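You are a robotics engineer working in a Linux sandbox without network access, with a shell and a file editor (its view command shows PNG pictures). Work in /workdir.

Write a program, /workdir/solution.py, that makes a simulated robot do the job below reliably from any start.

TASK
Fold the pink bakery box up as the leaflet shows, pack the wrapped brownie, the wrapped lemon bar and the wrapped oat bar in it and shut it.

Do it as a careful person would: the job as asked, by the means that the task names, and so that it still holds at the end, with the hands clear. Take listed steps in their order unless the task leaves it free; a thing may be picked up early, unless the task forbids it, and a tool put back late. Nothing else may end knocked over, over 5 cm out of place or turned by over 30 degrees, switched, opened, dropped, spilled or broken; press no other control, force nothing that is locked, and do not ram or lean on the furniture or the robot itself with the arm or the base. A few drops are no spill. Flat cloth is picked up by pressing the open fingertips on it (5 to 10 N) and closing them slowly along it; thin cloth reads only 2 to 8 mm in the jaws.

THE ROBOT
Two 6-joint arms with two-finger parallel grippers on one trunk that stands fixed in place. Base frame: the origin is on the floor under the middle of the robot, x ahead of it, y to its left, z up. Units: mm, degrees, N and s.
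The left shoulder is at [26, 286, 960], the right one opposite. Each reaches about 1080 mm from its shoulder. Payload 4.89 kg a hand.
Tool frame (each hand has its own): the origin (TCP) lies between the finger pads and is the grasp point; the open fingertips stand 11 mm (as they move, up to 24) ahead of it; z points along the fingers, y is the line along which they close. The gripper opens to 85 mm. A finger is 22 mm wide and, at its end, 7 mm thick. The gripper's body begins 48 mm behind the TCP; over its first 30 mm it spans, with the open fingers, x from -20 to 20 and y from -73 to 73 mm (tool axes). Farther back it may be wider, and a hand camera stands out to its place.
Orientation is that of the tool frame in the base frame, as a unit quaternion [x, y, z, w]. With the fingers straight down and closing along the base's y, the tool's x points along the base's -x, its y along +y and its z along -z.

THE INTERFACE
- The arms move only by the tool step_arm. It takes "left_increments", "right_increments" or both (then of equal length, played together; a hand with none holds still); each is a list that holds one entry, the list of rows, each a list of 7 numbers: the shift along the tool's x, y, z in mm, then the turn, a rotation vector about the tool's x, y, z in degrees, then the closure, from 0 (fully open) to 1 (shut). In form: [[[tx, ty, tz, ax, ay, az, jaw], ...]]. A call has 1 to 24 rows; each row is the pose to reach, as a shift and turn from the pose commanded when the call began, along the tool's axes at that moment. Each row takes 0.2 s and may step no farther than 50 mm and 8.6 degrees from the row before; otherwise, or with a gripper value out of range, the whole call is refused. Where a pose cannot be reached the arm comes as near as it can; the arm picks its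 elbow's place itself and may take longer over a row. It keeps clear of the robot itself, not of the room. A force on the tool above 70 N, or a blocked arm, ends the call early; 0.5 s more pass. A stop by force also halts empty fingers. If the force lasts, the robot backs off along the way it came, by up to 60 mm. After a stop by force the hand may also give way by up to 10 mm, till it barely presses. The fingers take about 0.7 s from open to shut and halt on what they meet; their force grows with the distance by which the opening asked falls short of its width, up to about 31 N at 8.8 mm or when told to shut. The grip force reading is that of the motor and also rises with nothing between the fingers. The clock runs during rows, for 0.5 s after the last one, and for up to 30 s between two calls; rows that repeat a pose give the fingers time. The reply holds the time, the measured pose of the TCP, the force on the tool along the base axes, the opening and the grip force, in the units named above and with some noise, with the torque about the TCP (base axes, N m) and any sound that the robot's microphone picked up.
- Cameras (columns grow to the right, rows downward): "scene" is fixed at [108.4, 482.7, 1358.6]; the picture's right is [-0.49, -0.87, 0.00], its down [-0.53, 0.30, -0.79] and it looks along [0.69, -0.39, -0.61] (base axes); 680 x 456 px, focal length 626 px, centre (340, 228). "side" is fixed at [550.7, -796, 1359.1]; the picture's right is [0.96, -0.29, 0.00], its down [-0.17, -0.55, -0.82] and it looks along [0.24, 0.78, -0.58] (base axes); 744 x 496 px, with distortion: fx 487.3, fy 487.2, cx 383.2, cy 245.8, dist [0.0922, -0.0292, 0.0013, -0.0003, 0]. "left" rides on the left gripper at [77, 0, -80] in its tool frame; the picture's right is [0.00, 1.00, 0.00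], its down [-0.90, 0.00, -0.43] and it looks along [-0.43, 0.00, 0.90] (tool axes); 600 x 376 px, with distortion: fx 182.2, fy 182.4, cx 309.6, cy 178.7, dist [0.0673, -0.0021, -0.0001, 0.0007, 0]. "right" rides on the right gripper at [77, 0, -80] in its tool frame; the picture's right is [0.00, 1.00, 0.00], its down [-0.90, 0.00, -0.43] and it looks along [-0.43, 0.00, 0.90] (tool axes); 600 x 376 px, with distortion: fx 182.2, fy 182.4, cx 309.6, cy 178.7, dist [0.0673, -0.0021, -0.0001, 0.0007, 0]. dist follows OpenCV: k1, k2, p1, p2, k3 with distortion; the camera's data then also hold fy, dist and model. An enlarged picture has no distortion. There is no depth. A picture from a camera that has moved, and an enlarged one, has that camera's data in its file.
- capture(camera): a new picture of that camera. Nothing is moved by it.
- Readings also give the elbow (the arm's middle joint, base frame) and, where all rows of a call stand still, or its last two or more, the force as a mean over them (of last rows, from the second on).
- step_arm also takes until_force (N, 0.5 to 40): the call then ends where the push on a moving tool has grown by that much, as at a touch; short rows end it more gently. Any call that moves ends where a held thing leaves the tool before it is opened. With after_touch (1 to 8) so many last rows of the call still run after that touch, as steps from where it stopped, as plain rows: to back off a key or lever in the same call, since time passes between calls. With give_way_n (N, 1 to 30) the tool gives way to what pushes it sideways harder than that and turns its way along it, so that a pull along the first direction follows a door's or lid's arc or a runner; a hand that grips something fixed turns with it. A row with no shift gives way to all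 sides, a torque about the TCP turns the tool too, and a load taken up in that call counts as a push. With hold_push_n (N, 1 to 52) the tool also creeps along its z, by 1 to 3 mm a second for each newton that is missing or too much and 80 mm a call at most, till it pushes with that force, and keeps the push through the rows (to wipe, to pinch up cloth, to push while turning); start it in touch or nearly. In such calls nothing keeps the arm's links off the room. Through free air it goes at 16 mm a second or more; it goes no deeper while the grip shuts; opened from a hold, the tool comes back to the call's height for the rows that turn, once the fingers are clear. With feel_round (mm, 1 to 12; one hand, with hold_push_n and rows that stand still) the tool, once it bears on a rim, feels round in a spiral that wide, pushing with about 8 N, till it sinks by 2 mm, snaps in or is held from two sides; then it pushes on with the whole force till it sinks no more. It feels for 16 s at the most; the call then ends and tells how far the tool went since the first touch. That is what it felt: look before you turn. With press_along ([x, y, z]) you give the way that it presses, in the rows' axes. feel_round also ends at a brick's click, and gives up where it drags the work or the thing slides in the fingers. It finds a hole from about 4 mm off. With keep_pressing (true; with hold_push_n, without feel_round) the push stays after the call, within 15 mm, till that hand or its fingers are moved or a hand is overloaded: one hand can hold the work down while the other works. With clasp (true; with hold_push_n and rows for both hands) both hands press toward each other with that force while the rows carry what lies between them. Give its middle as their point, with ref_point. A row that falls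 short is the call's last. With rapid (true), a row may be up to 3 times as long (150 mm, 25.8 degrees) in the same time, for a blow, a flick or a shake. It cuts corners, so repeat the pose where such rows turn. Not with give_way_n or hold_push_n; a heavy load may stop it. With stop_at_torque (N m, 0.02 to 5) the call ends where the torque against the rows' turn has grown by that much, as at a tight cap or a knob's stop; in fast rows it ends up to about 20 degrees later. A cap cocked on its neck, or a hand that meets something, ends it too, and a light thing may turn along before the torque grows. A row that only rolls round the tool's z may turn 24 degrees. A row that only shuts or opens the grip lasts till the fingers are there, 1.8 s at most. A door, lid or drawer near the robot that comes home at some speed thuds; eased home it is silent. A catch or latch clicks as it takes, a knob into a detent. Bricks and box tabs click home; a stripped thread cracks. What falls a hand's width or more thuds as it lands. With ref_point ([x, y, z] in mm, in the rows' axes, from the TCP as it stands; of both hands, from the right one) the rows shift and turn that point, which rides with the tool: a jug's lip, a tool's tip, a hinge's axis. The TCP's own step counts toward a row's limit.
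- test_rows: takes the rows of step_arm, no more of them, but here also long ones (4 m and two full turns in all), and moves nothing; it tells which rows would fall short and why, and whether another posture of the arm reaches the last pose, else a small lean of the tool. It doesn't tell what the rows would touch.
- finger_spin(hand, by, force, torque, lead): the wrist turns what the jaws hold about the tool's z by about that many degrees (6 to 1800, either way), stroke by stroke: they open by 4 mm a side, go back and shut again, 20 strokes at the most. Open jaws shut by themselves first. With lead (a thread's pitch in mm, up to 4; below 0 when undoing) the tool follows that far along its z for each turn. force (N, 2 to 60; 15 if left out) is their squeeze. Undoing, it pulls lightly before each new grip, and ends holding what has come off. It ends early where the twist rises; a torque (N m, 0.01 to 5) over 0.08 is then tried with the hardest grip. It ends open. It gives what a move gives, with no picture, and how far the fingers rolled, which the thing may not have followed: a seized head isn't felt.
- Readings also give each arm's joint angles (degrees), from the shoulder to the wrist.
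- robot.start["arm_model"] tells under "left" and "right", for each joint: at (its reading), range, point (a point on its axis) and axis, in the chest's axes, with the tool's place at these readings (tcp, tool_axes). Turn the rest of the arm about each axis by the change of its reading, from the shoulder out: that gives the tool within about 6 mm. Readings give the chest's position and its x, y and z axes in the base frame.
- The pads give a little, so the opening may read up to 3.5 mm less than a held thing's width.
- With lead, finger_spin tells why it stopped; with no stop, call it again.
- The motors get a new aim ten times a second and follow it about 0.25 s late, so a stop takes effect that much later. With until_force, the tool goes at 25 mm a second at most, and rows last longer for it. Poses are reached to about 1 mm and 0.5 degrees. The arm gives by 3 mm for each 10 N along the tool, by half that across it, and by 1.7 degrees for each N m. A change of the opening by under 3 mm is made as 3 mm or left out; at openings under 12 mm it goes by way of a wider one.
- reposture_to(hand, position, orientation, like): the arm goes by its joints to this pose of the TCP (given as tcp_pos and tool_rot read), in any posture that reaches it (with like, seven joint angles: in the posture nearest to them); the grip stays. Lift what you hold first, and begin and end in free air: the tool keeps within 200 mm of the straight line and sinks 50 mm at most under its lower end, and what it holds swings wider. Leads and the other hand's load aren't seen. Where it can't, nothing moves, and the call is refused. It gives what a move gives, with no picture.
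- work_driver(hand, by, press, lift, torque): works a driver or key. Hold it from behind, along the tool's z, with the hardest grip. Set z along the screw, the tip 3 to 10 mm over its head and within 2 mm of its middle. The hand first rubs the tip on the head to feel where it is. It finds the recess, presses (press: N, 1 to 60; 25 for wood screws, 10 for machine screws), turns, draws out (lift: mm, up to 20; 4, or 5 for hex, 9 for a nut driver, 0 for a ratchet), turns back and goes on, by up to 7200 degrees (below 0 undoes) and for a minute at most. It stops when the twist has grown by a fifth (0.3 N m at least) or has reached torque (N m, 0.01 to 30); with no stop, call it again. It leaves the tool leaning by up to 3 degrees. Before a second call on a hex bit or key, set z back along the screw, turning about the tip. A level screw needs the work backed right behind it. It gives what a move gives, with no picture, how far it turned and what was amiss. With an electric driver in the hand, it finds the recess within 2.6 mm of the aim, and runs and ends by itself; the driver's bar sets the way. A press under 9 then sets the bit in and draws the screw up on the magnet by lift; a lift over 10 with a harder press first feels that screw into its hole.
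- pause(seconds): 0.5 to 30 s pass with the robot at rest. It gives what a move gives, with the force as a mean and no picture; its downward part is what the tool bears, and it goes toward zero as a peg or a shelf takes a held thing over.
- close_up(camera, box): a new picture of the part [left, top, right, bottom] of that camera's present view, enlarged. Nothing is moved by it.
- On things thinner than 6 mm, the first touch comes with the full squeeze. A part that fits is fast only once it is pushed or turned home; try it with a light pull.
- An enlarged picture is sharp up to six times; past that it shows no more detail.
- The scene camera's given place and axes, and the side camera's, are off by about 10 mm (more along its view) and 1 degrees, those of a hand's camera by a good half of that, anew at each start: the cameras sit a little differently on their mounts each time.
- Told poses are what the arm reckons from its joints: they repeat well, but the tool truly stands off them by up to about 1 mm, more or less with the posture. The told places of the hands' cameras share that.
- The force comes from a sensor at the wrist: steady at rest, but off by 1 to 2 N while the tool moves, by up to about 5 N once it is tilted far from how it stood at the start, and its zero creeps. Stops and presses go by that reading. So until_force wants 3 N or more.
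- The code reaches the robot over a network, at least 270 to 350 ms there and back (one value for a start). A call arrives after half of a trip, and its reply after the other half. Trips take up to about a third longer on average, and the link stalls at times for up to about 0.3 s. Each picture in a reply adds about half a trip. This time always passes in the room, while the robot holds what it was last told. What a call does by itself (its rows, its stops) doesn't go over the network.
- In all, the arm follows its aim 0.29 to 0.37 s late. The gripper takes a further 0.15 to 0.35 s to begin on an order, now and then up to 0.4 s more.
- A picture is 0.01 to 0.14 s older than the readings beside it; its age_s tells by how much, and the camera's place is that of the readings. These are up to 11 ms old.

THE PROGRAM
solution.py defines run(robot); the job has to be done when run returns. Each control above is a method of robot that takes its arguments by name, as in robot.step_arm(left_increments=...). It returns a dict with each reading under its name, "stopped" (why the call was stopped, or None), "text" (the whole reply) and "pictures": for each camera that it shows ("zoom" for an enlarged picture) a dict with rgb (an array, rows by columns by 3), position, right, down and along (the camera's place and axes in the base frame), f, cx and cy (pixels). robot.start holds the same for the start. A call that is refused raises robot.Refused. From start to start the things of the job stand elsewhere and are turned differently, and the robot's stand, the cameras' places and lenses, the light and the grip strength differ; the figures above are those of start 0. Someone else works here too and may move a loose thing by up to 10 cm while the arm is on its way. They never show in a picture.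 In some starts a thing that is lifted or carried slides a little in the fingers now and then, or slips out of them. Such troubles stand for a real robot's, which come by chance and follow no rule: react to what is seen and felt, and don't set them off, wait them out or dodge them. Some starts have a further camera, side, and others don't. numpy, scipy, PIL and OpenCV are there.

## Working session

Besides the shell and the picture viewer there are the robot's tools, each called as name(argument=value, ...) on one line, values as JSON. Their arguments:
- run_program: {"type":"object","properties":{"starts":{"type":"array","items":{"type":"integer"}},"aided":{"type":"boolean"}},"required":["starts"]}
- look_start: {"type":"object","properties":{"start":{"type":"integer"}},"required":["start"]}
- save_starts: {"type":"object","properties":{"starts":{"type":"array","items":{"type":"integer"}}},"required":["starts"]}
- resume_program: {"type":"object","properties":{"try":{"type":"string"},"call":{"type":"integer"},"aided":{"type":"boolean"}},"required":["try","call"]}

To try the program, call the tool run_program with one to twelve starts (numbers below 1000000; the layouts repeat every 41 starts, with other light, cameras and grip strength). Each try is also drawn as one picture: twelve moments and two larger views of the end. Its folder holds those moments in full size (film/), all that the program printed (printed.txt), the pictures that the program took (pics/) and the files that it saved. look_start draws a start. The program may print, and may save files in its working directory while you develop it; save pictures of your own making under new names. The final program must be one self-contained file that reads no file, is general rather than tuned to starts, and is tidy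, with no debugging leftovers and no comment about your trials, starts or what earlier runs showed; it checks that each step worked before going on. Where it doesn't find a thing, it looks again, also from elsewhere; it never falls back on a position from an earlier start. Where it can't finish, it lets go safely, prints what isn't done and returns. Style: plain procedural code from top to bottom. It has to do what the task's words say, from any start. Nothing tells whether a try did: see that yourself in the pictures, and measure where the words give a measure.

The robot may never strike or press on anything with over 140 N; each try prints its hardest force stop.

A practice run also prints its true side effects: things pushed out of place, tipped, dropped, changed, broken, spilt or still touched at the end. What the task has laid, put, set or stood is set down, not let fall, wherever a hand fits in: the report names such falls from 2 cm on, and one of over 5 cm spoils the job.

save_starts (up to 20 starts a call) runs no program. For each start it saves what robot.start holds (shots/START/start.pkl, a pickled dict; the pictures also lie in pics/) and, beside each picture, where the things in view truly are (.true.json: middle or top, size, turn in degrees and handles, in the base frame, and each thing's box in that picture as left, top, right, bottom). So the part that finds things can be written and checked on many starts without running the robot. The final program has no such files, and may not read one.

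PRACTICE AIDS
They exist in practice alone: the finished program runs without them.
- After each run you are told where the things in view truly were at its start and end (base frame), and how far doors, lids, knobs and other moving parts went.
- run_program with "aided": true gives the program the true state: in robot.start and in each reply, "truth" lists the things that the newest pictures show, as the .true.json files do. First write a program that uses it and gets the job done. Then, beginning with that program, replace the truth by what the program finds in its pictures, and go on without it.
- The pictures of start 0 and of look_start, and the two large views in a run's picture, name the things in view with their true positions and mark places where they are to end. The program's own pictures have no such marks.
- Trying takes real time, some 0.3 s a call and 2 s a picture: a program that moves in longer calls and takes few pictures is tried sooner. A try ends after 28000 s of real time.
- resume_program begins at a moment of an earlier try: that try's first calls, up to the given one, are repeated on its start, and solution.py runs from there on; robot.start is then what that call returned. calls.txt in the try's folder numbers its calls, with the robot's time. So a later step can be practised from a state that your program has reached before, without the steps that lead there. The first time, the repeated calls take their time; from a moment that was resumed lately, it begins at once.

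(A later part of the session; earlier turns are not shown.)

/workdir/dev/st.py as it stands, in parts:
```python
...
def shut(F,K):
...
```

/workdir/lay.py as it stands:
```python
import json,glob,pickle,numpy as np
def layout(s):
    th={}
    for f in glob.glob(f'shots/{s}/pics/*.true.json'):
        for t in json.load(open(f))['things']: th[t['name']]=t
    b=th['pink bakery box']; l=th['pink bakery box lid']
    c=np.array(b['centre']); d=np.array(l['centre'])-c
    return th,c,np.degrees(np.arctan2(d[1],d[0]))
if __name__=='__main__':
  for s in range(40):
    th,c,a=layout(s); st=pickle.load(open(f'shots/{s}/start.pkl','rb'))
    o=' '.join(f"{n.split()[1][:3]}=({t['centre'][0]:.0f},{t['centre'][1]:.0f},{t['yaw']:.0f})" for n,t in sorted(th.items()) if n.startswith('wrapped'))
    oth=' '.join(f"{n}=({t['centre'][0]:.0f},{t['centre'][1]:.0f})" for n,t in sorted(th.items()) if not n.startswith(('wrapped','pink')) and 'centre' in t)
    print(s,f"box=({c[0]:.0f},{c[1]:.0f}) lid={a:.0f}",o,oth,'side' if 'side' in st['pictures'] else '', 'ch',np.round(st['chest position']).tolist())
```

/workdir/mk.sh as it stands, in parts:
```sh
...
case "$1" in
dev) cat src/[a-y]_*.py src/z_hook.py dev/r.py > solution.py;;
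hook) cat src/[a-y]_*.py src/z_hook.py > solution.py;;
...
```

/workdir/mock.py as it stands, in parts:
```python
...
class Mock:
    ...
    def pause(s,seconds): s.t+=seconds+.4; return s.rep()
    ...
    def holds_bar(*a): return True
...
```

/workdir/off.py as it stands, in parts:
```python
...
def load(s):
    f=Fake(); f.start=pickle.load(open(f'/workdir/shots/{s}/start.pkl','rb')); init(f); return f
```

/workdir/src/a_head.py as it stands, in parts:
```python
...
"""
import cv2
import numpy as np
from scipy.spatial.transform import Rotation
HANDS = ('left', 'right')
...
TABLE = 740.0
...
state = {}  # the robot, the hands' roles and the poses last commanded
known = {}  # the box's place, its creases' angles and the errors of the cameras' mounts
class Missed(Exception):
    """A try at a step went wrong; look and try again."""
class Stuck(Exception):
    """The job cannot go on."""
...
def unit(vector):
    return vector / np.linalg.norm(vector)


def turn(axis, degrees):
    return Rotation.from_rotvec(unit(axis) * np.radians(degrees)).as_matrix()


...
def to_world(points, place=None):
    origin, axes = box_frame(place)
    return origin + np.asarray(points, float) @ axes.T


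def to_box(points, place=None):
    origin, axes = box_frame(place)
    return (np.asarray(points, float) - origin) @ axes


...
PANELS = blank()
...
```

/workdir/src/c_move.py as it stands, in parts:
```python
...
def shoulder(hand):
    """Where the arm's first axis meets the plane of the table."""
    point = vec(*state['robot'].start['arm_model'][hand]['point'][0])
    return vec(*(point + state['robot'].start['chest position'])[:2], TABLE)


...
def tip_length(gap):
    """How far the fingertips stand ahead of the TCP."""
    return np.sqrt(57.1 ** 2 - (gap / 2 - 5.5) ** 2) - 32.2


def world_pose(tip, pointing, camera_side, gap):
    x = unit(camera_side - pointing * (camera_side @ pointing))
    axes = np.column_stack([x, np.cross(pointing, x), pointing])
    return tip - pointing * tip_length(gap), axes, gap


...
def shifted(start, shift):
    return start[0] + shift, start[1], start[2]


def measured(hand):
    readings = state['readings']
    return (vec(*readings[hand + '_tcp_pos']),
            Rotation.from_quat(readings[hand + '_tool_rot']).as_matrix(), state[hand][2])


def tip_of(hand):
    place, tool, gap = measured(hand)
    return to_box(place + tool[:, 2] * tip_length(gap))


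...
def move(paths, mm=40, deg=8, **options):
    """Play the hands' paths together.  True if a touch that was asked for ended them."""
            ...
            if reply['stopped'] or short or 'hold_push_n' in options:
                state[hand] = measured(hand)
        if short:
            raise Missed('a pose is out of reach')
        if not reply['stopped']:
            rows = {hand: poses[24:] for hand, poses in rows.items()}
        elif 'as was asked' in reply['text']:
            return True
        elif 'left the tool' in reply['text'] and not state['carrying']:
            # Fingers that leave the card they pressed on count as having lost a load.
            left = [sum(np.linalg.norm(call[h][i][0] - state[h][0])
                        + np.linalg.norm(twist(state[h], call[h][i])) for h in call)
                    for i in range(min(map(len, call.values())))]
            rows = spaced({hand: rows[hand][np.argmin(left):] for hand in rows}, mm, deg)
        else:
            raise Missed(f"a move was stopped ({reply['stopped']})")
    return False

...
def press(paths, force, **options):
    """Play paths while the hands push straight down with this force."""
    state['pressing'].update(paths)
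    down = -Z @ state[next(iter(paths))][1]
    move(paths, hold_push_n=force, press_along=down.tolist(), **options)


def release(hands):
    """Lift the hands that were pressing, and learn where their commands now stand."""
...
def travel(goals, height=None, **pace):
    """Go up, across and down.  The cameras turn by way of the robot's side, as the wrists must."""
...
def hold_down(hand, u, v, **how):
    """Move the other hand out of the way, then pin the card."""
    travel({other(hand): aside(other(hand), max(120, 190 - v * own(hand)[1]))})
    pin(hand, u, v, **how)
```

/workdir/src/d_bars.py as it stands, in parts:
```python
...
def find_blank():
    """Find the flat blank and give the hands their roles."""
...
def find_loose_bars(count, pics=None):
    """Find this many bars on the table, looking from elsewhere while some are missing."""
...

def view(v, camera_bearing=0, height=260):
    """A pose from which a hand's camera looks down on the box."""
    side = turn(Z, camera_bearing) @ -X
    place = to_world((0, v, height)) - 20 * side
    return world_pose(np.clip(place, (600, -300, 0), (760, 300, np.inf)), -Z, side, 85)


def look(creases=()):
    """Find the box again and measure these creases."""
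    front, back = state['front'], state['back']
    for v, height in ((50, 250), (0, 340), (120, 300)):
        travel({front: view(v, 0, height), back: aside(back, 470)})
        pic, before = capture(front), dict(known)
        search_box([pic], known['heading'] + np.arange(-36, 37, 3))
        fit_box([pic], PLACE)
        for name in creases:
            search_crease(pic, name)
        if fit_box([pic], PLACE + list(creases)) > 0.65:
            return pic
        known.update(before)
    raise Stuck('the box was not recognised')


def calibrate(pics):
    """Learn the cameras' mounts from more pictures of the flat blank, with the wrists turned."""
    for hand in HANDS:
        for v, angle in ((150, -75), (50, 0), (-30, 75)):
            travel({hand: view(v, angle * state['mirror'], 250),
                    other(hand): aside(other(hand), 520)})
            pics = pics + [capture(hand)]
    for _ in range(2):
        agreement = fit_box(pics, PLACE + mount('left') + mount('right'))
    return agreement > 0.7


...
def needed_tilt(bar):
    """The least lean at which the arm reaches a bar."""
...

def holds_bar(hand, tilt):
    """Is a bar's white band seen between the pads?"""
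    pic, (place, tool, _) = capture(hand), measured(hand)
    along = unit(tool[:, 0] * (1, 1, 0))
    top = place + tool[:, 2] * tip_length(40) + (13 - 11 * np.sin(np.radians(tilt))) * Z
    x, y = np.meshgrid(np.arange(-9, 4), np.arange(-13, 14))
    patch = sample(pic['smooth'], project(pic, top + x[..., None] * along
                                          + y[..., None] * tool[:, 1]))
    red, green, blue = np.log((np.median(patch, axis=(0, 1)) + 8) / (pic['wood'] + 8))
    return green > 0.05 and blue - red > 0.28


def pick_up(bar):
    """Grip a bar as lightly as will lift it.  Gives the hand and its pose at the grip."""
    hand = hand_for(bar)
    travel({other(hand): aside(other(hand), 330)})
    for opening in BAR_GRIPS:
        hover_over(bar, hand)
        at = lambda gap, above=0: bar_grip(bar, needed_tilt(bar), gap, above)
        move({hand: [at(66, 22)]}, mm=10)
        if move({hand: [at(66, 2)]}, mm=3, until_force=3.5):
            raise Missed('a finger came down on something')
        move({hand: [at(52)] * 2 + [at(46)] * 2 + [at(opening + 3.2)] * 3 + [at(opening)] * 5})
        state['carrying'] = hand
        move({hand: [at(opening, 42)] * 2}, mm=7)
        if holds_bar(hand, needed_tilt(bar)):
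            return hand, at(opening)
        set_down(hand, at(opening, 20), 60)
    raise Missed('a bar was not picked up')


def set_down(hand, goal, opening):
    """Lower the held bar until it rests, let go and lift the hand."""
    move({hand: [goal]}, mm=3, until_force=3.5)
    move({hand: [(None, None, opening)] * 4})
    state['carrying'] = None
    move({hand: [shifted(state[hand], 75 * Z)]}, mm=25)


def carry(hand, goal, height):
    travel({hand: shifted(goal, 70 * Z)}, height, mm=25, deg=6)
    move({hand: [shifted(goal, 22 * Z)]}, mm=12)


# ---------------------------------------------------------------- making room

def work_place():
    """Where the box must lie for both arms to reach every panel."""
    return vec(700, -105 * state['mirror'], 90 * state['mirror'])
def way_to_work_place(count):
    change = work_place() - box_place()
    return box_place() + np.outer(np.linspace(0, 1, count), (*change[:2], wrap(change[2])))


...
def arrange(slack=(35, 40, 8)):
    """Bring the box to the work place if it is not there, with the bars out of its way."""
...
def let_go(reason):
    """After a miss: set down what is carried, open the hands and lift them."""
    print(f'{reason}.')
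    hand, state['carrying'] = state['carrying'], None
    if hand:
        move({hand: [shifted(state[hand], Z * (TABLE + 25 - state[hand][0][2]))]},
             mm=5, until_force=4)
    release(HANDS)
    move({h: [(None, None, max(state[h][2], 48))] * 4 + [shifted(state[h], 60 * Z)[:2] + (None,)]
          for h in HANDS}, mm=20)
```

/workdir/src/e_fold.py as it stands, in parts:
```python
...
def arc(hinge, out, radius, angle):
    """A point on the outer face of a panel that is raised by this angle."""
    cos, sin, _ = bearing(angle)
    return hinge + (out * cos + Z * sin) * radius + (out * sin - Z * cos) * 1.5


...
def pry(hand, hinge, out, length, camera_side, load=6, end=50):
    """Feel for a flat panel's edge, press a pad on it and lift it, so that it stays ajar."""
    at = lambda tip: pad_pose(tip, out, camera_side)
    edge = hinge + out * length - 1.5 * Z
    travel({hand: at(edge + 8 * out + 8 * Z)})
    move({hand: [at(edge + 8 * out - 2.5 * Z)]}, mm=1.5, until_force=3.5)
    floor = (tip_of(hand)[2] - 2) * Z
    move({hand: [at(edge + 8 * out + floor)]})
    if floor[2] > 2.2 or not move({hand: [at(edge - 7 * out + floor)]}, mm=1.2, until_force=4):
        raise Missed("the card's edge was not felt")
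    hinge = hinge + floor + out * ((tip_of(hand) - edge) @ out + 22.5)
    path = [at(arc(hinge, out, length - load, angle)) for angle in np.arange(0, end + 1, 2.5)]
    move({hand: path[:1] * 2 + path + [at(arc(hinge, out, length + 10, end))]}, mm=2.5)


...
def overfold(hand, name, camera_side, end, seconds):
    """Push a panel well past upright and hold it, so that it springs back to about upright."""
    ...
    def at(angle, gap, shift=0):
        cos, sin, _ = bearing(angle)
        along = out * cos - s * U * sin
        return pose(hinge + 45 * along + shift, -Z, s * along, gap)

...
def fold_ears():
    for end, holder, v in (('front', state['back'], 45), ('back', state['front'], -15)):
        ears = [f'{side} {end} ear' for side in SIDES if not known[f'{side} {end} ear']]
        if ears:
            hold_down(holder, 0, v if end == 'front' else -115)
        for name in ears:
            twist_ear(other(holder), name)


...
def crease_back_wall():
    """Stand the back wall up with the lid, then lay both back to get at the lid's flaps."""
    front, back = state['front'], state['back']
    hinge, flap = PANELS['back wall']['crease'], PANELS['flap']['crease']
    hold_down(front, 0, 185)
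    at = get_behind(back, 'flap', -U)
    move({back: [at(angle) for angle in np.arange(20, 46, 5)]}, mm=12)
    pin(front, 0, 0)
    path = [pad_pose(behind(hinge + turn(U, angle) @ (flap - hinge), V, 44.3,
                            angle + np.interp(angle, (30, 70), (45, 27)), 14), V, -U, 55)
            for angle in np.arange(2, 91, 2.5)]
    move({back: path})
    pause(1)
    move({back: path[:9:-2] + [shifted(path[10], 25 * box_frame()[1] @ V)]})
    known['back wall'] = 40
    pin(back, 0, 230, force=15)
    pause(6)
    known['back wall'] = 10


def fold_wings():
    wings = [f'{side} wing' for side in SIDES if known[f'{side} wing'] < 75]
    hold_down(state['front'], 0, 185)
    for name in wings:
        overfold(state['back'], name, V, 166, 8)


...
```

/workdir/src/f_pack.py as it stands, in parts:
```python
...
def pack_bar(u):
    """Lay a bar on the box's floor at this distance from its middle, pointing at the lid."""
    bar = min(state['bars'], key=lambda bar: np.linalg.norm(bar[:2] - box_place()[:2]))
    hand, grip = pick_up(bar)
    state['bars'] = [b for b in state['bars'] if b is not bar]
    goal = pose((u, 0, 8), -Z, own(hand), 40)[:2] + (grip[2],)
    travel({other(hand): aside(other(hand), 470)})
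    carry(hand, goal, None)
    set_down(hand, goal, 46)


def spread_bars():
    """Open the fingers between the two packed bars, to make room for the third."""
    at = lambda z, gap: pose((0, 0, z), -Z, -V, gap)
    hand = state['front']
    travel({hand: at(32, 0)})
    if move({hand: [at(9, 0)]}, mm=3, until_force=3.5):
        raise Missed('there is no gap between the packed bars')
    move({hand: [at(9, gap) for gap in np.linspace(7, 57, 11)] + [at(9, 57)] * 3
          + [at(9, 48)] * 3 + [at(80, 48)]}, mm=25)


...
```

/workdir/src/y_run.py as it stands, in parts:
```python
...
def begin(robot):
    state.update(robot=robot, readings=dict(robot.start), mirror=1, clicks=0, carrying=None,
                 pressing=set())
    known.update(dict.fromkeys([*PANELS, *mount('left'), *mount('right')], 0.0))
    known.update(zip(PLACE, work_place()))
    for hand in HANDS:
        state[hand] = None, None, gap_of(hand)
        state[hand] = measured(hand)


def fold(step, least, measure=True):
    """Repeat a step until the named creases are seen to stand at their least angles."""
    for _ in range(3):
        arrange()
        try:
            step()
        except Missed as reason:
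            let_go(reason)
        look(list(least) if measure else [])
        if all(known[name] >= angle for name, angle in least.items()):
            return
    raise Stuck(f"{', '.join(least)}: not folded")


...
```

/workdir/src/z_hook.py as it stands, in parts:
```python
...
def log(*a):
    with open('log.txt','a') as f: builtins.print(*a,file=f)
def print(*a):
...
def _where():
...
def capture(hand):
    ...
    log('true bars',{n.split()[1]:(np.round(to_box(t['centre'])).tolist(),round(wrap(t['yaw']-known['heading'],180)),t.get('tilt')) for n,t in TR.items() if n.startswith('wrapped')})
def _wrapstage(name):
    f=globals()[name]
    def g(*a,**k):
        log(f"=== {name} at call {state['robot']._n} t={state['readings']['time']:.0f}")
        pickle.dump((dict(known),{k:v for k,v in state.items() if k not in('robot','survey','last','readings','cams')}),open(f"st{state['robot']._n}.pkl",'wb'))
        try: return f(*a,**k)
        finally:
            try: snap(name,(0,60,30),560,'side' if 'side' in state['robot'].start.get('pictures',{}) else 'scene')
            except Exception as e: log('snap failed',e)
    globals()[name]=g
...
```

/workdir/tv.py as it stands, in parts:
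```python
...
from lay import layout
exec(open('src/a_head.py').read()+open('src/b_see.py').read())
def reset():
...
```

View /tmp/m.png

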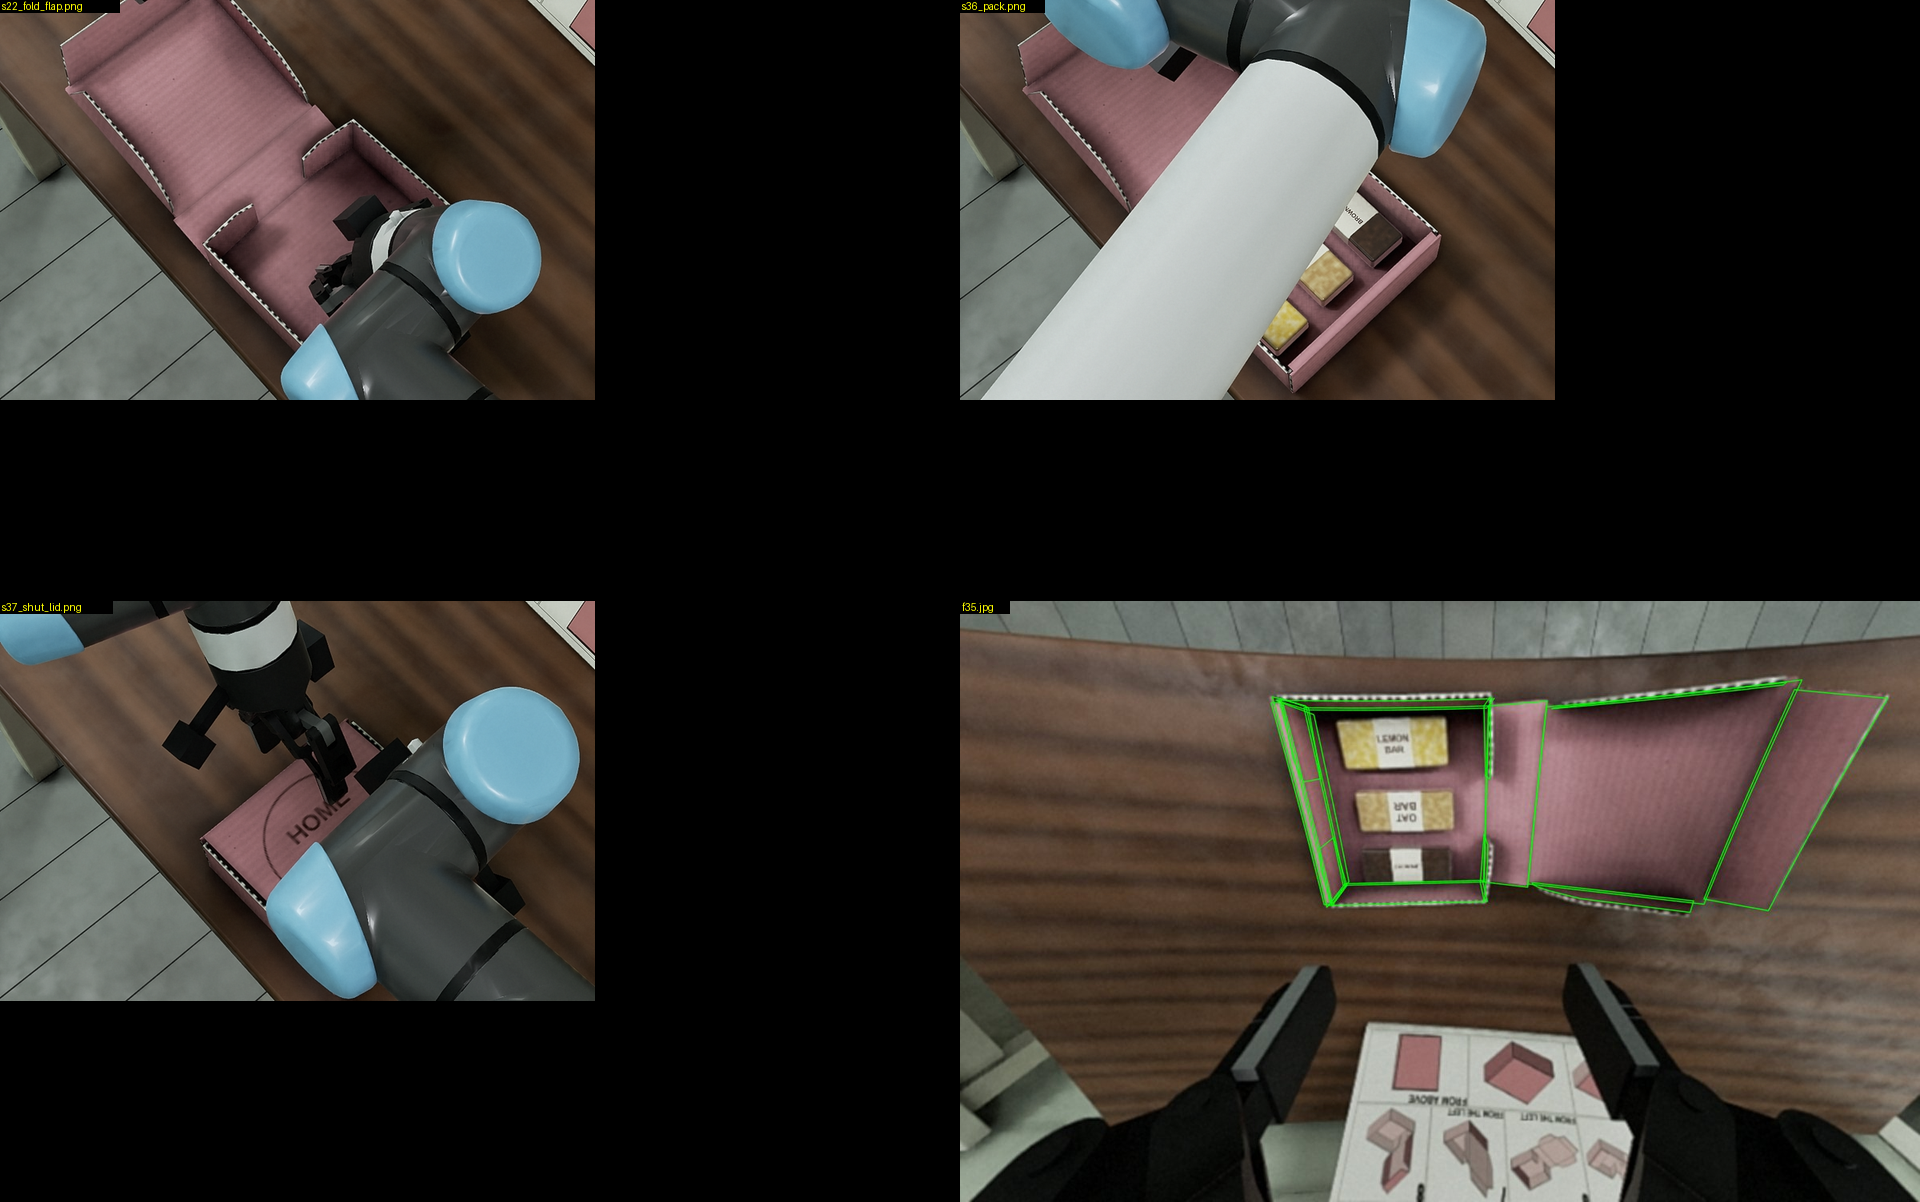

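```bash
cd /workdir && grep -l "slide_box" runs/*/log.txt; for f in $(grep -l "slide_box" runs/*/log.txt | grep -v 028); do echo == $f; grep -E "slide_box|^fit" $f | cut -c1-200 | grep -vE "g=60.5/0.0 L" | head -14; done | head -120
```

```text
runs/028_start3/log.txt
```

```bash
cd /workdir && ls runs | tr '\n' ' '; grep -il "slide\|drag" runs/*/solution.py | tr '\n' ' '; ls dev; python3 lay.py 2>/dev/null | head -45 | cut -c1-170
```

```text
003_start6 004_start14 005_start14 006_start14 007_start14 008_start14 009_start14 010_start14 011_start14 012_start14 013_start14 014_start14 015_start14 016_start14 017_start14 018_start14 019_start14 020_start14 021_start14 022_start14 023_start14 024_start14 025_start12 025_start31 025_start35 025_start7 026_start1 026_start2 026_start3 026_start35 027_start3 027_start35 027_start4 028_start12 028_start14 028_start3 028_start7 runs/013_start14/solution.py runs/014_start14/solution.py runs/015_start14/solution.py runs/016_start14/solution.py runs/017_start14/solution.py runs/018_start14/solution.py runs/019_start14/solution.py runs/020_start14/solution.py runs/021_start14/solution.py runs/022_start14/solution.py runs/023_start14/solution.py runs/024_start14/solution.py runs/025_start12/solution.py runs/025_start31/solution.py runs/025_start35/solution.py runs/025_start7/solution.py runs/026_start1/solution.py runs/026_start2/solution.py runs/026_start3/solution.py runs/026_start35/solution.py runs/027_start3/solution.py runs/027_start35/solution.py runs/027_start4/solution.py runs/028_start12/solution.py runs/028_start14/solution.py runs/028_start3/solution.py runs/028_start7/solution.py e1.py
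e2.py
e3.py
e4.py
e5.py
e6.py
kin.py
lib.py
r.py
st.py
0 box=(765,-92) lid=115 bro=(887,-337,168) lem=(777,-425,30) oat=(876,420,-9)  side ch [-0.0, -0.0, 960.0]
1 box=(752,-117) lid=119 bro=(734,-433,-66) lem=(887,-386,-19) oat=(680,301,-21)  side ch [-0.0, -0.0, 960.0]
2 box=(754,-43) lid=114 bro=(700,-426,-53) lem=(757,-323,170) oat=(719,385,54)  side ch [0.0, 0.0, 960.0]
3 box=(743,-79) lid=102 bro=(747,-396,-3) lem=(904,-330,-84) oat=(813,405,-46)  side ch [-0.0, 0.0, 960.0]
4 box=(789,-56) lid=81 bro=(665,-305,13) lem=(805,-415,-99) oat=(856,369,-151)  side ch [0.0, -0.0, 960.0]
5 box=(776,-44) lid=107 bro=(830,-517,20) lem=(631,-361,-68) oat=(714,414,140)  side ch [-0.0, -0.0, 960.0]
6 box=(693,-51) lid=107 bro=(650,-351,96) lem=(859,-368,-178) oat=(823,374,159)  side ch [-0.0, -0.0, 960.0]
7 box=(785,-33) lid=-104 bro=(757,-455,149) lem=(1036,-387,-22) oat=(858,234,22)  side ch [-0.0, -0.0, 960.0]
8 box=(749,-199) lid=81 bro=(904,-455,-164) lem=(643,-468,144) oat=(768,283,-114)  side ch [0.0, -0.0, 960.0]
9 box=(840,-107) lid=-105 bro=(641,-441,75) lem=(884,-519,-136) oat=(697,299,121)  side ch [0.0, 0.0, 960.0]
10 box=(773,-70) lid=115 bro=(739,-384,-125) lem=(944,-370,-60) oat=(737,347,26)  side ch [0.0, -0.0, 960.0]
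11 box=(838,-84) lid=128 bro=(934,-440,149) lem=(610,-397,120) oat=(939,160,17)  side ch [0.0, -0.0, 960.0]
12 box=(778,-126) lid=107 bro=(710,-490,-121) lem=(963,-353,-37) oat=(694,325,-61)  side ch [0.0, 0.0, 960.0]
13 box=(699,151) lid=-75 bro=(757,-249,22) lem=(814,-401,-65) oat=(605,435,-115)  side ch [-0.0, -0.0, 960.0]
14 box=(758,-124) lid=94 bro=(796,-482,-5) lem=(932,-378,97) oat=(790,288,134)  side ch [0.0, -0.0, 960.0]
15 box=(755,-74) lid=106 bro=(596,-274,97) lem=(862,-399,-5) oat=(658,455,-129)  side ch [-0.0, 0.0, 960.0]
16 box=(782,-12) lid=61 bro=(706,-427,-84) lem=(842,-437,-72) oat=(673,353,29)  side ch [0.0, 0.0, 960.0]
17 box=(789,-154) lid=69 bro=(739,-523,-2) lem=(939,-396,-82) oat=(774,294,85)  side ch [0.0, -0.0, 960.0]
18 box=(777,-113) lid=119 bro=(678,-402,-92) lem=(822,-379,-136) oat=(711,349,-128)  side ch [-0.0, -0.0, 960.0]
19 box=(721,-169) lid=109 bro=(936,-368,-130) lem=(756,-475,139) oat=(630,335,96)  side ch [-0.0, 0.0, 960.0]
20 box=(751,19) lid=-104 bro=(625,-408,-177) lem=(744,-475,79) oat=(667,417,146)  side ch [-0.0, -0.0, 960.0]
21 box=(730,-130) lid=121 bro=(641,-402,135) lem=(946,-366,-29) oat=(668,384,-138)  side ch [0.0, -0.0, 960.0]
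22 box=(699,-182) lid=119 bro=(605,-554,-60) lem=(776,-450,-28) oat=(820,253,-107)  side ch [0.0, -0.0, 960.0]
23 box=(733,96) lid=-102 bro=(623,-316,38) lem=(816,-327,162) oat=(736,380,11)  side ch [0.0, -0.0, 960.0]
24 box=(774,-93) lid=100 bro=(736,-413,174) lem=(913,-370,-176) oat=(994,361,56)  side ch [0.0, -0.0, 960.0]
25 box=(762,64) lid=-86 bro=(720,-383,-151) lem=(860,-390,106) oat=(918,296,-100)  side ch [-0.0, 0.0, 960.0]
26 box=(811,-173) lid=92 bro=(962,-421,-61) lem=(807,-493,-152) oat=(806,301,175)  side ch [0.0, -0.0, 960.0]
27 box=(774,-91) lid=85 bro=(707,-362,-150) lem=(907,-420,102) oat=(652,375,153)  side ch [-0.0, -0.0, 960.0]
28 box=(744,-142) lid=122 bro=(602,-349,178) lem=(823,-428,-105) oat=(763,311,72)  side ch [-0.0, 0.0, 960.0]
29 box=(780,-229) lid=96 bro=(645,-497,71) lem=(992,-483,166) oat=(822,232,74)  side ch [0.0, 0.0, 960.0]
30 box=(806,-30) lid=123 bro=(727,-286,179) lem=(950,-308,-9) oat=(794,332,117)  side ch [0.0, -0.0, 960.0]
31 box=(714,223) lid=-46 bro=(762,-187,15) lem=(866,-200,79) oat=(672,522,140)  side ch [0.0, 0.0, 960.0]
32 box=(757,-50) lid=-84 bro=(728,-479,52) lem=(945,-496,41) oat=(995,212,-73)  side ch [0.0, -0.0, 960.0]
33 box=(750,-138) lid=108 bro=(653,-414,100) lem=(885,-456,-52) oat=(841,312,-83)  side ch [0.0, 0.0, 960.0]
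34 box=(815,-41) lid=104 bro=(625,-385,-75) lem=(813,-309,9) oat=(826,381,-177)  side ch [-0.0, -0.0, 960.0]
35 box=(796,-126) lid=142 bro=(672,-328,165) lem=(824,-406,100) oat=(883,229,130)  side ch [0.0, 0.0, 960.0]
36 box=(802,-159) lid=87 bro=(714,-438,87) lem=(965,-415,106) oat=(881,334,95)  side ch [0.0, 0.0, 960.0]
37 box=(709,116) lid=-122 bro=(825,-340,-18) lem=(689,-460,49) oat=(713,408,-156)  side ch [-0.0, -0.0, 960.0]
38 box=(806,-151) lid=87 bro=(911,-421,149) lem=(775,-482,163) oat=(904,288,111)  side ch [-0.0, -0.0, 960.0]
39 box=(688,-14) lid=84 bro=(663,-330,109) lem=(811,-389,17) oat=(835,448,-147)  side ch [-0.0, 0.0, 960.0]
```

```bash
cd /workdir && for s in 12 31 35 7; do echo == $s; cut -c1-210 runs/025_start$s/log.txt | head -22; done; grep -n "def slide" -A22 runs/025_start12/solution.py | head -60
```

```text
== 12
== 31
== 35
== 7
729:def slide_box():
730-    """Press on the base and on the lid and slide the box to the work place."""
731-    starts = {}
732-    for hand, v in ((state['front'], -20), (state['back'], 215)):
733-        spot = to_world((0, v, 9))
734-        inward = unit(shoulder(hand) - spot * (1, 1, 0) - TABLE * Z)
735-        starts[hand] = world_pose(spot, lean(inward, 15), inward, 60)
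736-    travel({hand: shifted(start, 14 * Z) for hand, start in starts.items()})
737-    move({hand: [start] for hand, start in starts.items()}, mm=6)
738-    press({hand: [STILL] * 5 for hand in starts}, 15)
739-    way = way_to_work_place(6)
740-    press({hand: [(to_world(to_box(state[hand][0]), place),
741-                   turn(Z, place[2] - known['heading']) @ state[hand][1], None) for place in way]
742-           for hand in starts}, 15, mm=8, deg=2.5)
743-    known.update(zip(PLACE, way[-1]))
744-
745-
746-def arrange():
747-    """Bring the box to the work place if it is not there, with the bars out of its way."""
748-    for _ in range(6):
749-        if (np.abs(wrap(box_place() - work_place(), vec(1e4, 1e4, 360))) < (18, 20, 4)).all():
750-            return
751-        clear_bars()cut: runs/025_start12/log.txt: No such file or directory
cut: runs/025_start31/log.txt: No such file or directory
cut: runs/025_start35/log.txt: No such file or directory
cut: runs/025_start7/log.txt: No such file or directory
```

```bash
cd /workdir && for s in 12 31 35 7; do echo == $s; grep -E "slide|^fit" runs/025_start$s/printed.txt | cut -c1-190 | head -14; done
```

```text
== 12
fit#[1, 2] q=0.98 [780.4, -123.0, 106.7] err=[2.4, 3.0, -0.3]  [-3.7, 2.8, 2.7, 0.1, -0.3, -0.5, 3.2, -1.8, -2.0, 0.2, 0.3, -0.1] 
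fit#[1, 2] q=0.44 [739.8, 14.3, 289.3] err=[-38.2, 140.3, 2.3]  [-1.9, 3.7, -1.1, -0.2, -0.3, -0.3, 0.8, -0.9, 0.3, -0.0, 0.2, -0.0] 
[36 78s slide_box] R[-1.4,-20.2,8.8] F=[-0.3,0.2,1.2] g=60.4/0.0 L[-0.2,215.3,9.5] F=[-1.2,0.1,-0.8] g=60.4/0.0  
[37 82s slide_box] R[-0.9,-19.4,4.2] F=[-0.9,0.2,13.7] g=60.9/4.1 L[0.8,214.7,5.1] F=[-0.8,1.5,13.9] g=61.5/4.6  
[38 87s slide_box] R[-76.4,21.1,5.3] F=[3.7,-1.4,13.8] g=58.5/0.0 L[-9.6,243.3,5.5] e=[0,-2,0] F=[0.4,-6.7,13.6] g=61.5/3.5  
fit#[6] q=0.81 [716.3, -110.8, 95.7] err=[1.3, 3.2, -0.3]   
fit#[6] q=0.83 [716.3, -110.9, 95.7] err=[1.3, 3.1, -0.3]   
[44 99s slide_box] R[0.5,-20.5,9.1] F=[-0.3,-0.2,1.1] g=60.4/0.1 L[0.1,215.7,9.4] F=[-0.7,0.4,-0.6] g=60.0/0.1  
[45 102s slide_box] R[0.9,-19.9,4.0] F=[0.8,0.9,12.4] g=62.1/1.1 L[0.4,215.6,5.3] F=[-5.5,1.8,16.8] g=62.1/8.5  
[47 107s slide_box] R[-11.6,-14.0,4.5] e=[5,-2,0] F=[6.9,-2.0,12.3] g=61.2/3.4 L[5.1,219.9,5.0] e=[-1,-2,0] F=[-5.8,-1.0,15.7] g=62.4/6.8  
fit#[7] q=0.81 [714.4, -110.0, 95.0] err=[1.4, 3.0, -0.0]   
fit#[7] q=0.82 [714.4, -110.0, 95.0] err=[1.4, 3.0, -0.0]   
[53 119s slide_box] R[0.3,-20.2,9.3] F=[-0.0,-0.2,0.9] g=60.0/0.1 L[-0.5,215.5,8.9] F=[-0.6,0.1,-0.5] g=60.9/0.1  
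[54 123s slide_box] R[0.1,-20.2,4.6] F=[-3.1,-1.0,14.8] g=60.9/3.7 L[0.3,214.8,5.6] F=[-1.9,1.5,15.0] g=60.4/4.9  
== 31
fit#[1, 2] q=0.90 [717.6, 226.3, -44.9] err=[3.6, 3.3, 1.1]  [-0.2, -0.5, 3.8, 0.1, 0.1, 0.2, -0.1, -2.0, 0.9, 0.2, 0.0, -0.2] 
fit#[1, 2] q=0.44 [829.8, 127.3, 135.2] err=[115.8, -95.7, 1.2]  [-1.2, -0.6, 2.3, 0.1, 0.2, 0.0, 0.7, -1.7, -0.1, 0.2, 0.1, 0.1] 
[35 71s slide_box] L[-0.2,-19.7,9.3] F=[0.4,-0.7,-0.1] g=60.5/0.1 R[-0.6,214.7,9.0] F=[0.4,1.0,0.5] g=60.8/0.0  
[36 74s slide_box] L[-0.1,-19.5,4.4] F=[-1.3,-3.3,14.3] g=61.7/4.0 R[-0.4,214.8,5.2] F=[-3.5,-1.1,15.7] g=60.5/5.5  
[39 85s slide_box] L[-85.8,59.9,-1.1] e=[-1,1,-6] F=[1.8,-2.9,11.3] g=63.2/4.8 R[-250.8,225.3,5.2] F=[7.3,2.2,13.6] g=60.1/3.9  
fit#[6] q=0.95 [703.0, 125.3, -81.7] err=[1.0, 3.3, 0.3]   
fit#[6] q=0.95 [702.9, 125.4, -81.7] err=[0.9, 3.4, 0.3]   
[45 97s slide_box] L[0.5,-20.1,9.6] F=[0.4,-1.1,0.3] g=60.5/0.0 R[-0.2,215.1,8.6] F=[0.2,-0.2,0.8] g=59.5/0.0  
[46 100s slide_box] L[0.8,-19.9,4.5] F=[-2.5,-2.6,14.5] g=62.0/4.6 R[-0.0,215.4,5.0] F=[-3.0,0.8,14.3] g=61.1/4.3  
[47 103s slide_box] L[-2.1,-2.2,4.3] e=[0,-2,0] F=[-2.7,-6.4,14.8] g=61.7/4.7 R[-33.1,231.3,5.0] e=[4,-1,0] F=[8.0,-3.0,15.2] g=61.1/3.5  
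fit#[7] q=0.91 [701.1, 110.8, -88.2] err=[2.1, 3.8, 0.8]   
fit#[7] q=0.92 [701.1, 110.8, -88.2] err=[2.1, 3.8, 0.8]   
fit#[8, 9, 10] q=0.94 [699.7, 107.4, -88.4] err=[0.7, 0.4, 0.6]  [-1.5, -2.9, 1.2, -0.2, -0.1, 0.4] 
fit#[8, 9, 10] q=0.94 [699.8, 107.5, -88.5] err=[0.8, 0.5, 0.5]  [-1.1, -3.3, 1.1, -0.3, -0.2, 0.5] 
== 35
fit#[1, 2] q=1.00 [799.6, -122.8, 142.3] err=[3.6, 3.2, 0.3]  [0.7, 3.6, 5.1, -0.1, 0.3, 0.0, -2.5, -1.7, -3.3, 0.5, 0.2, -0.3] 
fit#[1, 2] q=0.29 [693.4, -36.6, 320.8] err=[-102.6, 89.4, -1.2]  [2.2, 3.6, -0.8, -0.2, 0.2, -0.2, -3.0, 0.7, -2.7, 0.0, -0.0, 0.1] 
== 7
fit#[1, 2] q=0.99 [789.1, -28.5, -104.5] err=[4.1, 4.5, 0.5]  [-5.0, 2.1, -0.8, 0.0, -0.3, -0.1, 3.4, 0.9, -1.6, 0.0, 0.3, 0.0] 
fit#[1, 2] q=0.49 [751.2, -170.1, 72.6] err=[-33.8, -137.1, -2.4]  [-2.4, 1.2, -1.1, -0.1, -0.3, -0.1, 3.6, 1.6, -0.2, -0.1, 0.2, -0.0] 
[37 75s slide_box] L[-1.2,-19.7,8.6] F=[-0.9,-1.0,-0.2] g=59.9/0.0 R[-0.4,215.2,9.1] F=[0.4,-0.2,0.9] g=60.5/0.1  
[38 77s slide_box] L[-1.0,-19.5,3.5] F=[-1.0,-0.7,14.6] g=62.5/4.7 R[-0.2,215.3,3.9] F=[-1.8,0.5,14.7] g=62.5/4.6  
[41 86s slide_box] L[-122.4,-123.8,4.0] e=[3,2,0] F=[6.3,3.2,12.6] g=62.5/3.5 R[-64.0,103.3,3.9] e=[2,2,0] F=[0.1,3.7,13.2] g=62.8/4.3  
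fit#[6] q=0.56 [716.3, 80.3, -90.7] err=[5.3, 4.3, 0.3]   
fit#[6] q=0.57 [716.3, 80.3, -90.7] err=[5.3, 4.3, 0.3]   
fit#[7] q=0.86 [715.7, 79.3, -90.6] err=[4.7, 3.3, 0.4]   
fit#[7] q=0.87 [715.6, 79.2, -90.6] err=[4.6, 3.2, 0.4]   
[49 99s slide_box] L[0.8,-20.4,8.8] F=[-0.8,-0.6,-0.1] g=59.9/0.1 R[-0.4,214.1,9.8] F=[-0.1,0.1,0.6] g=59.9/0.0  
[50 101s slide_box] L[0.6,-20.0,3.5] F=[-4.2,-1.0,14.3] g=62.8/5.2 R[0.0,214.3,3.8] F=[-3.7,0.9,14.3] g=62.8/4.3  
[51 103s slide_box] L[-12.8,-43.6,3.7] e=[3,2,0] F=[2.5,5.8,14.4] g=62.8/4.5 R[-11.1,191.0,3.4] e=[2,2,0] F=[1.9,6.9,13.7] g=63.5/5.7  
fit#[8] q=0.56 [703.1, 100.3, -89.9] err=[5.1, 5.3, 0.1]   
fit#[8] q=0.55 [703.1, 100.4, -89.9] err=[5.1, 5.4, 0.1]   
```

```bash
cd /workdir && python3 - <<'E'
import re
def sub(f,a,b):
    s=open(f).read(); assert s.count(a)==1,(f,a,s.count(a)); open(f,'w').write(s.replace(a,b))
c='src/c_move.py'; d='src/d_bars.py'; e='src/e_fold.py'; p='src/f_pack.py'; y='src/y_run.py'
sub(c,"elif 'left the tool' in reply['text'] and not state['carrying']:\n            # Fingers that leave the card they pressed on count as having lost a load.",
      "elif 'left the tool' in reply['text']:\n            # Fingers that leave the card, or set a bar down, also count as having lost a load.")
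sub(d,'''def view(v, camera_bearing=0, height=260):
    """A pose from which a hand's camera looks down on the box."""
    side = turn(Z, camera_bearing) @ -X
    place = to_world((0, v, height)) - 20 * side
    return world_pose(np.clip(place, (600, -300, 0), (760, 300, np.inf)), -Z, side, 85)
''','''def view(hand, v, angle, height):
    """A pose within reach from which the hand's camera looks down on the box."""
    side = turn(Z, angle) @ -X
    out = np.clip(to_world((0, v, 0)) - 20 * side, (600, -300, 0), (760, 300, TABLE))
    out -= shoulder(hand)
    return world_pose(shoulder(hand) + unit(out) * min(830, np.linalg.norm(out)) + height * Z,
                      -Z, side, 85)
''')
sub(d,"view(v, 0, height), back","view(front, v, 0, height), back")
sub(d,"view(v, angle * state['mirror'], 250)","view(hand, v, angle * state['mirror'], 250)")
sub(d,'''def holds_bar(hand, tilt):
    """Is a bar's white band seen between the pads?"""
    pic, (place, tool, _) = capture(hand), measured(hand)
    along = unit(tool[:, 0] * (1, 1, 0))
    top = place + tool[:, 2] * tip_length(40) + (13 - 11 * np.sin(np.radians(tilt))) * Z
''','''def holds_bar(hand):
    """Is a bar's white band seen between the pads?"""
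    pic, (place, tool, _) = capture(hand), measured(hand)
    along = unit(tool[:, 0] * (1, 1, 0))
    top = place + tool[:, 2] * tip_length(40) + (13 - 11 * abs(tool[2, 0])) * Z
''')
sub(d,"if holds_bar(hand, needed_tilt(bar)):","if holds_bar(hand):")
sub(d,'''def carry(hand, goal, height):
    travel({hand: shifted(goal, 70 * Z)}, height, mm=25, deg=6)
    move({hand: [shifted(goal, 22 * Z)]}, mm=12)
''','''def carry(hand, goal, height):
    """Bring the held bar to just above its place, and check that it is still there."""
    travel({hand: shifted(goal, 70 * Z)}, height, mm=25, deg=6)
    move({hand: [shifted(goal, 36 * Z)] * 3}, mm=12)
    if not holds_bar(hand) and state['readings'][hand + '_grasp_force'] < 0.7:
        state['carrying'] = None
        raise Missed('a bar slipped out of the fingers')
    move({hand: [shifted(goal, 18 * Z)]}, mm=9)
''')
sub(d,'''    way = way_to_work_place(6)
    press({hand: [(to_world(to_box(state[hand][0]), place),
                   turn(Z, place[2] - known['heading']) @ state[hand][1], None) for place in way]
           for hand in starts}, 15, mm=8, deg=2.5)
''','''    way = way_to_work_place(6)
    paths = {hand: [(to_world(to_box(state[hand][0]), place),
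                     turn(Z, place[2] - known['heading']) @ state[hand][1], None) for place in way]
             for hand in starts}
    for path in paths.values():  # the card trails the fingers by some 12 mm
        last = path[-1][0] - path[-2][0]
        path.append(shifted(path[-1], last * min(8, 12 / (np.linalg.norm(last) + 1e-6))))
    press(paths, 15, mm=8, deg=2.5)
''')
sub(d,'''    hand, state['carrying'] = state['carrying'], None
    if hand:
        move({hand: [shifted(state[hand], Z * (TABLE + 25 - state[hand][0][2]))]},
             mm=5, until_force=4)
    release(HANDS)
    move({h: [(None, None, max(state[h][2], 48))] * 4 + [shifted(state[h], 60 * Z)[:2] + (None,)]
          for h in HANDS}, mm=20)
''','''    carrier, state['carrying'] = state['carrying'], None
    state['pressing'].clear()
    if carrier:
        with suppress(Missed):
            move({carrier: [shifted(state[carrier], Z * (TABLE + 26 - state[carrier][0][2]))]},
                 mm=3, until_force=3.5)
    for hand in HANDS:
        state[hand] = place, tool, gap = measured(hand)
        rise = Z * np.clip(TABLE + 220 - place[2], 0, 70)
        with suppress(Missed):
            move({hand: [(None, None, max(gap, 46))] * 4 + [(place + rise, tool, None)]}, mm=20)
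        state[hand] = measured(hand)
''')
sub('src/a_head.py','import cv2\n','from contextlib import suppress\n\nimport cv2\n')
sub(e,'''    move({hand: [at(edge + 8 * out - 2.5 * Z)]}, mm=1.5, until_force=3.5)
    floor = (tip_of(hand)[2] - 2) * Z
    move({hand: [at(edge + 8 * out + floor)]})
    if floor[2] > 2.2 or not move({hand: [at(edge - 7 * out + floor)]}, mm=1.2, until_force=4):
        raise Missed("the card's edge was not felt")
    hinge = hinge + floor + out * ((tip_of(hand) - edge) @ out + 22.5)
    path = [at(arc(hinge, out, length - load, angle)) for angle in np.arange(0, end + 1, 2.5)]
    move({hand: path[:1] * 2 + path + [at(arc(hinge, out, length + 10, end))]}, mm=2.5)
''','''    move({hand: [at(edge + 8 * out - 4.5 * Z)]}, mm=1.5, until_force=3.5)
    table = tip_of(hand)[2]
    for sink in (2.9, 3.5):
        floor = (table - sink) * Z
        move({hand: [at(edge + 8 * out + floor)]}, mm=6)
        felt = move({hand: [at(edge - 7 * out + floor)]}, mm=1.2, until_force=4.5)
        if table < 4.2 and felt and tip_of(hand)[2] < table + 1.3:
            break
        move({hand: [at(edge + 6 * Z), at(edge + 8 * out + 6 * Z)]})
    else:
        raise Missed("the card's edge was not felt")
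    hinge = hinge + (table - 2.4) * Z + out * ((tip_of(hand) - edge) @ out + 22.5)
    path = [at(arc(hinge, out, length - load, angle)) for angle in np.arange(0, end + 1, 2.5)]
    move({hand: path[:1] * 2}, mm=2.5)
    move({hand: path + [at(arc(hinge, out, length + 10, end))]}, mm=2.5)
''')
sub(e,'''    for end, holder, v in (('front', state['back'], 45), ('back', state['front'], -15)):''','''    for end, holder, v in (('front', state['back'], 45), ('back', state['front'], -115)):''')
sub(e,"hold_down(holder, 0, v if end == 'front' else -115)","hold_down(holder, 0, v)")
sub(e,'''    move({back: path})
    pause(1)
''','''    move({back: path})
    known['back wall'] = 45
    search_crease(capture(front), 'back wall')
    state['stood'] = known['back wall'] > 60
''')
sub(e,"overfold(state['back'], name, V, 166, 8)","overfold(state['back'], name, V, 164, 8)")
sub(p,'''    move({hand: [at(9, gap) for gap in np.linspace(7, 57, 11)] + [at(9, 57)] * 3
          + [at(9, 48)] * 3 + [at(80, 48)]}, mm=25)''','''    move({hand: [at(9, gap) for gap in np.linspace(7, 44, 9)] + [at(9, 44)] * 3
          + [at(9, 36)] * 3 + [at(80, 36)]}, mm=25)''')
sub(p,"set_down(hand, goal, 46)","set_down(hand, goal, 45)")
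s=open(y).read()
s=s[:s.index('def fold(')]+'''def fold(step, creases, done):
    """Repeat a step until a look at the named creases shows that it is done."""
    for _ in range(3):
        arrange()
        try:
            step()
        except Missed as reason:
            let_go(reason)
        look(creases)
        if done():
            return
    raise Stuck('three tries failed')


def stand(least, *names):
    return lambda: all(known[name] >= least for name in names)


def find_things():
    find_loose_bars(3, find_blank())
    arrange((18, 20, 4))


def run(robot):
    sides, wings = ['near side', 'far side'], ['near wing', 'far wing']
    ears = [name for name in PANELS if name.endswith('ear')]
    steps = [
        ('find the things and make room', find_things),
        ('fold the sides', fold, fold_sides, sides, stand(72, *sides)),
        ('fold the ears', fold, fold_ears, [], stand(60, *ears)),
        ('lock the front wall', fold, fold_front, ['front wall'], stand(80, 'front wall')),
        ('stand the back wall up', fold, crease_back_wall, ['back wall', 'flap'],
         lambda: state['stood']),
        ('fold the wings', fold, fold_wings, ['back wall', *wings], stand(75, *wings)),
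        ('fold the flap', fold, fold_flap, ['back wall', 'flap'],
         lambda: known['back wall'] >= 12 and known['flap'] >= 35),
        ('pack the bars', pack),
        ('shut the lid', fold, shut_lid, ['lid'], stand(84, 'lid')),
    ]
    begin(robot)
    for index, (_, action, *arguments) in enumerate(steps):
        try:
            action(*arguments)
        except (Stuck, Missed, robot.Refused) as reason:
            let_go(reason)
            print('Not done:', ', '.join(step[0] for step in steps[index:]))
            return
    print('The box is folded, packed and shut.')


'''
s=s.replace("pressing=set())","pressing=set(), stood=False)")
open(y,'w').write(s)
sub('src/z_hook.py',"def _wrapstage(name):","""_sc=search_crease
def search_crease(pic,name):
    _sc(pic,name)
    if _where()[0]=='crease_back_wall': log('crease',name,known[name])
def _wrapstage(name):""")
E
./mk.sh hook; cat mock.py | head -60
```

```text
import glob,pickle,sys,numpy as np
src=''.join(open(f).read() for f in sorted(glob.glob('src/[a-y]_*.py')))
exec(src)
class Mock:
    class Refused(Exception): pass
    def __init__(s):
        s.start=pickle.load(open('shots/14/start.pkl','rb')); s.t=0; s.n=0
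        s.p={h:(vec(*s.start[h+'_tcp_pos']),Rotation.from_quat(s.start[h+'_tool_rot']).as_matrix(),85.) for h in HANDS}
    def rep(s,stop=None):
        r={'time':s.t,'stopped':stop,'text':stop or ''}
        for h in HANDS:
            r[h+'_tcp_pos']=s.p[h][0]; r[h+'_tool_rot']=Rotation.from_matrix(s.p[h][1]).as_quat(); r[h+'_finger_gap']=max(3,s.p[h][2]); r[h+'_contact_force']=[0,0,0]
        return r
    def pause(s,seconds): s.t+=seconds+.4; return s.rep()
    def step_arm(s,**k):
        s.n+=1
        for h in HANDS:
            if h+'_increments' in k:
                rows=np.array(k[h+'_increments'][0]); assert len(rows)<=24
                d=np.diff(np.vstack([np.zeros(7),rows]),axis=0); assert np.linalg.norm(d[:,:3],axis=1).max()<=50
                R=Rotation.from_rotvec(np.vstack([np.zeros(3),rows[:,3:6]]),degrees=True)
                assert np.degrees((R[:-1].inv()*R[1:]).magnitude()).max()<=8.6
                p,T,g=s.p[h]; r=rows[len(rows)*2//3] if 'until_force' in k and TOUCH[0] else rows[-1]
                s.p[h]=(p+T@r[:3],T@Rotation.from_rotvec(r[3:6],degrees=True).as_matrix(),85*(1-r[6])); n=len(rows)
        s.t+=n*.2+.9
        return s.rep('touch as was asked' if 'until_force' in k and TOUCH[0] else None)
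TOUCH=[True]
for m in (1,-1):
    rb=Mock(); begin(rb); state['mirror']=m; state['back'],state['front']=HANDS[::m]; known.update(zip(PLACE,work_place()))
    def hover_over(bar,hand): travel({hand:bar_grip(bar,0,85,40)})
    def holds_bar(*a): return True
    state['bars']=[vec(700,450,20),vec(700,-450,50),vec(800,-400,100)]
    for f in (fold_sides,fold_ears,fold_front,crease_back_wall,fold_wings,fold_flap,lambda:pack_bar(33),spread_bars,shut_lid):
        t,n=rb.t,rb.n; TOUCH[0]=f.__name__ not in('<lambda>','spread_bars')
        f(); travel({state['front']: view(50, 0, 250), state['back']: aside(state['back'], 470)})
        print(f.__name__,round(rb.t-t),rb.n-n,end='; ')
    print()
```

```bash
cd /workdir && sed -i "s/view(50, 0, 250)/view(state['front'],50, 0, 250)/; s/    def holds_bar(\*a): return True/    def holds_bar(*a): return True\n    def capture(*a): pass\n    def search_crease(*a): pass/" mock.py && python3 mock.py
```

```text
fold_sides 112 35; fold_ears 119 33; fold_front 102 36; crease_back_wall 77 26; fold_wings 100 30; fold_flap 48 16; <lambda> 39 15; spread_bars 15 4; shut_lid 66 19; 
fold_sides 112 35; fold_ears 119 33; fold_front 102 36; crease_back_wall 77 26; fold_wings 100 30; fold_flap 48 16; <lambda> 38 15; spread_bars 15 4; shut_lid 66 19; 
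```

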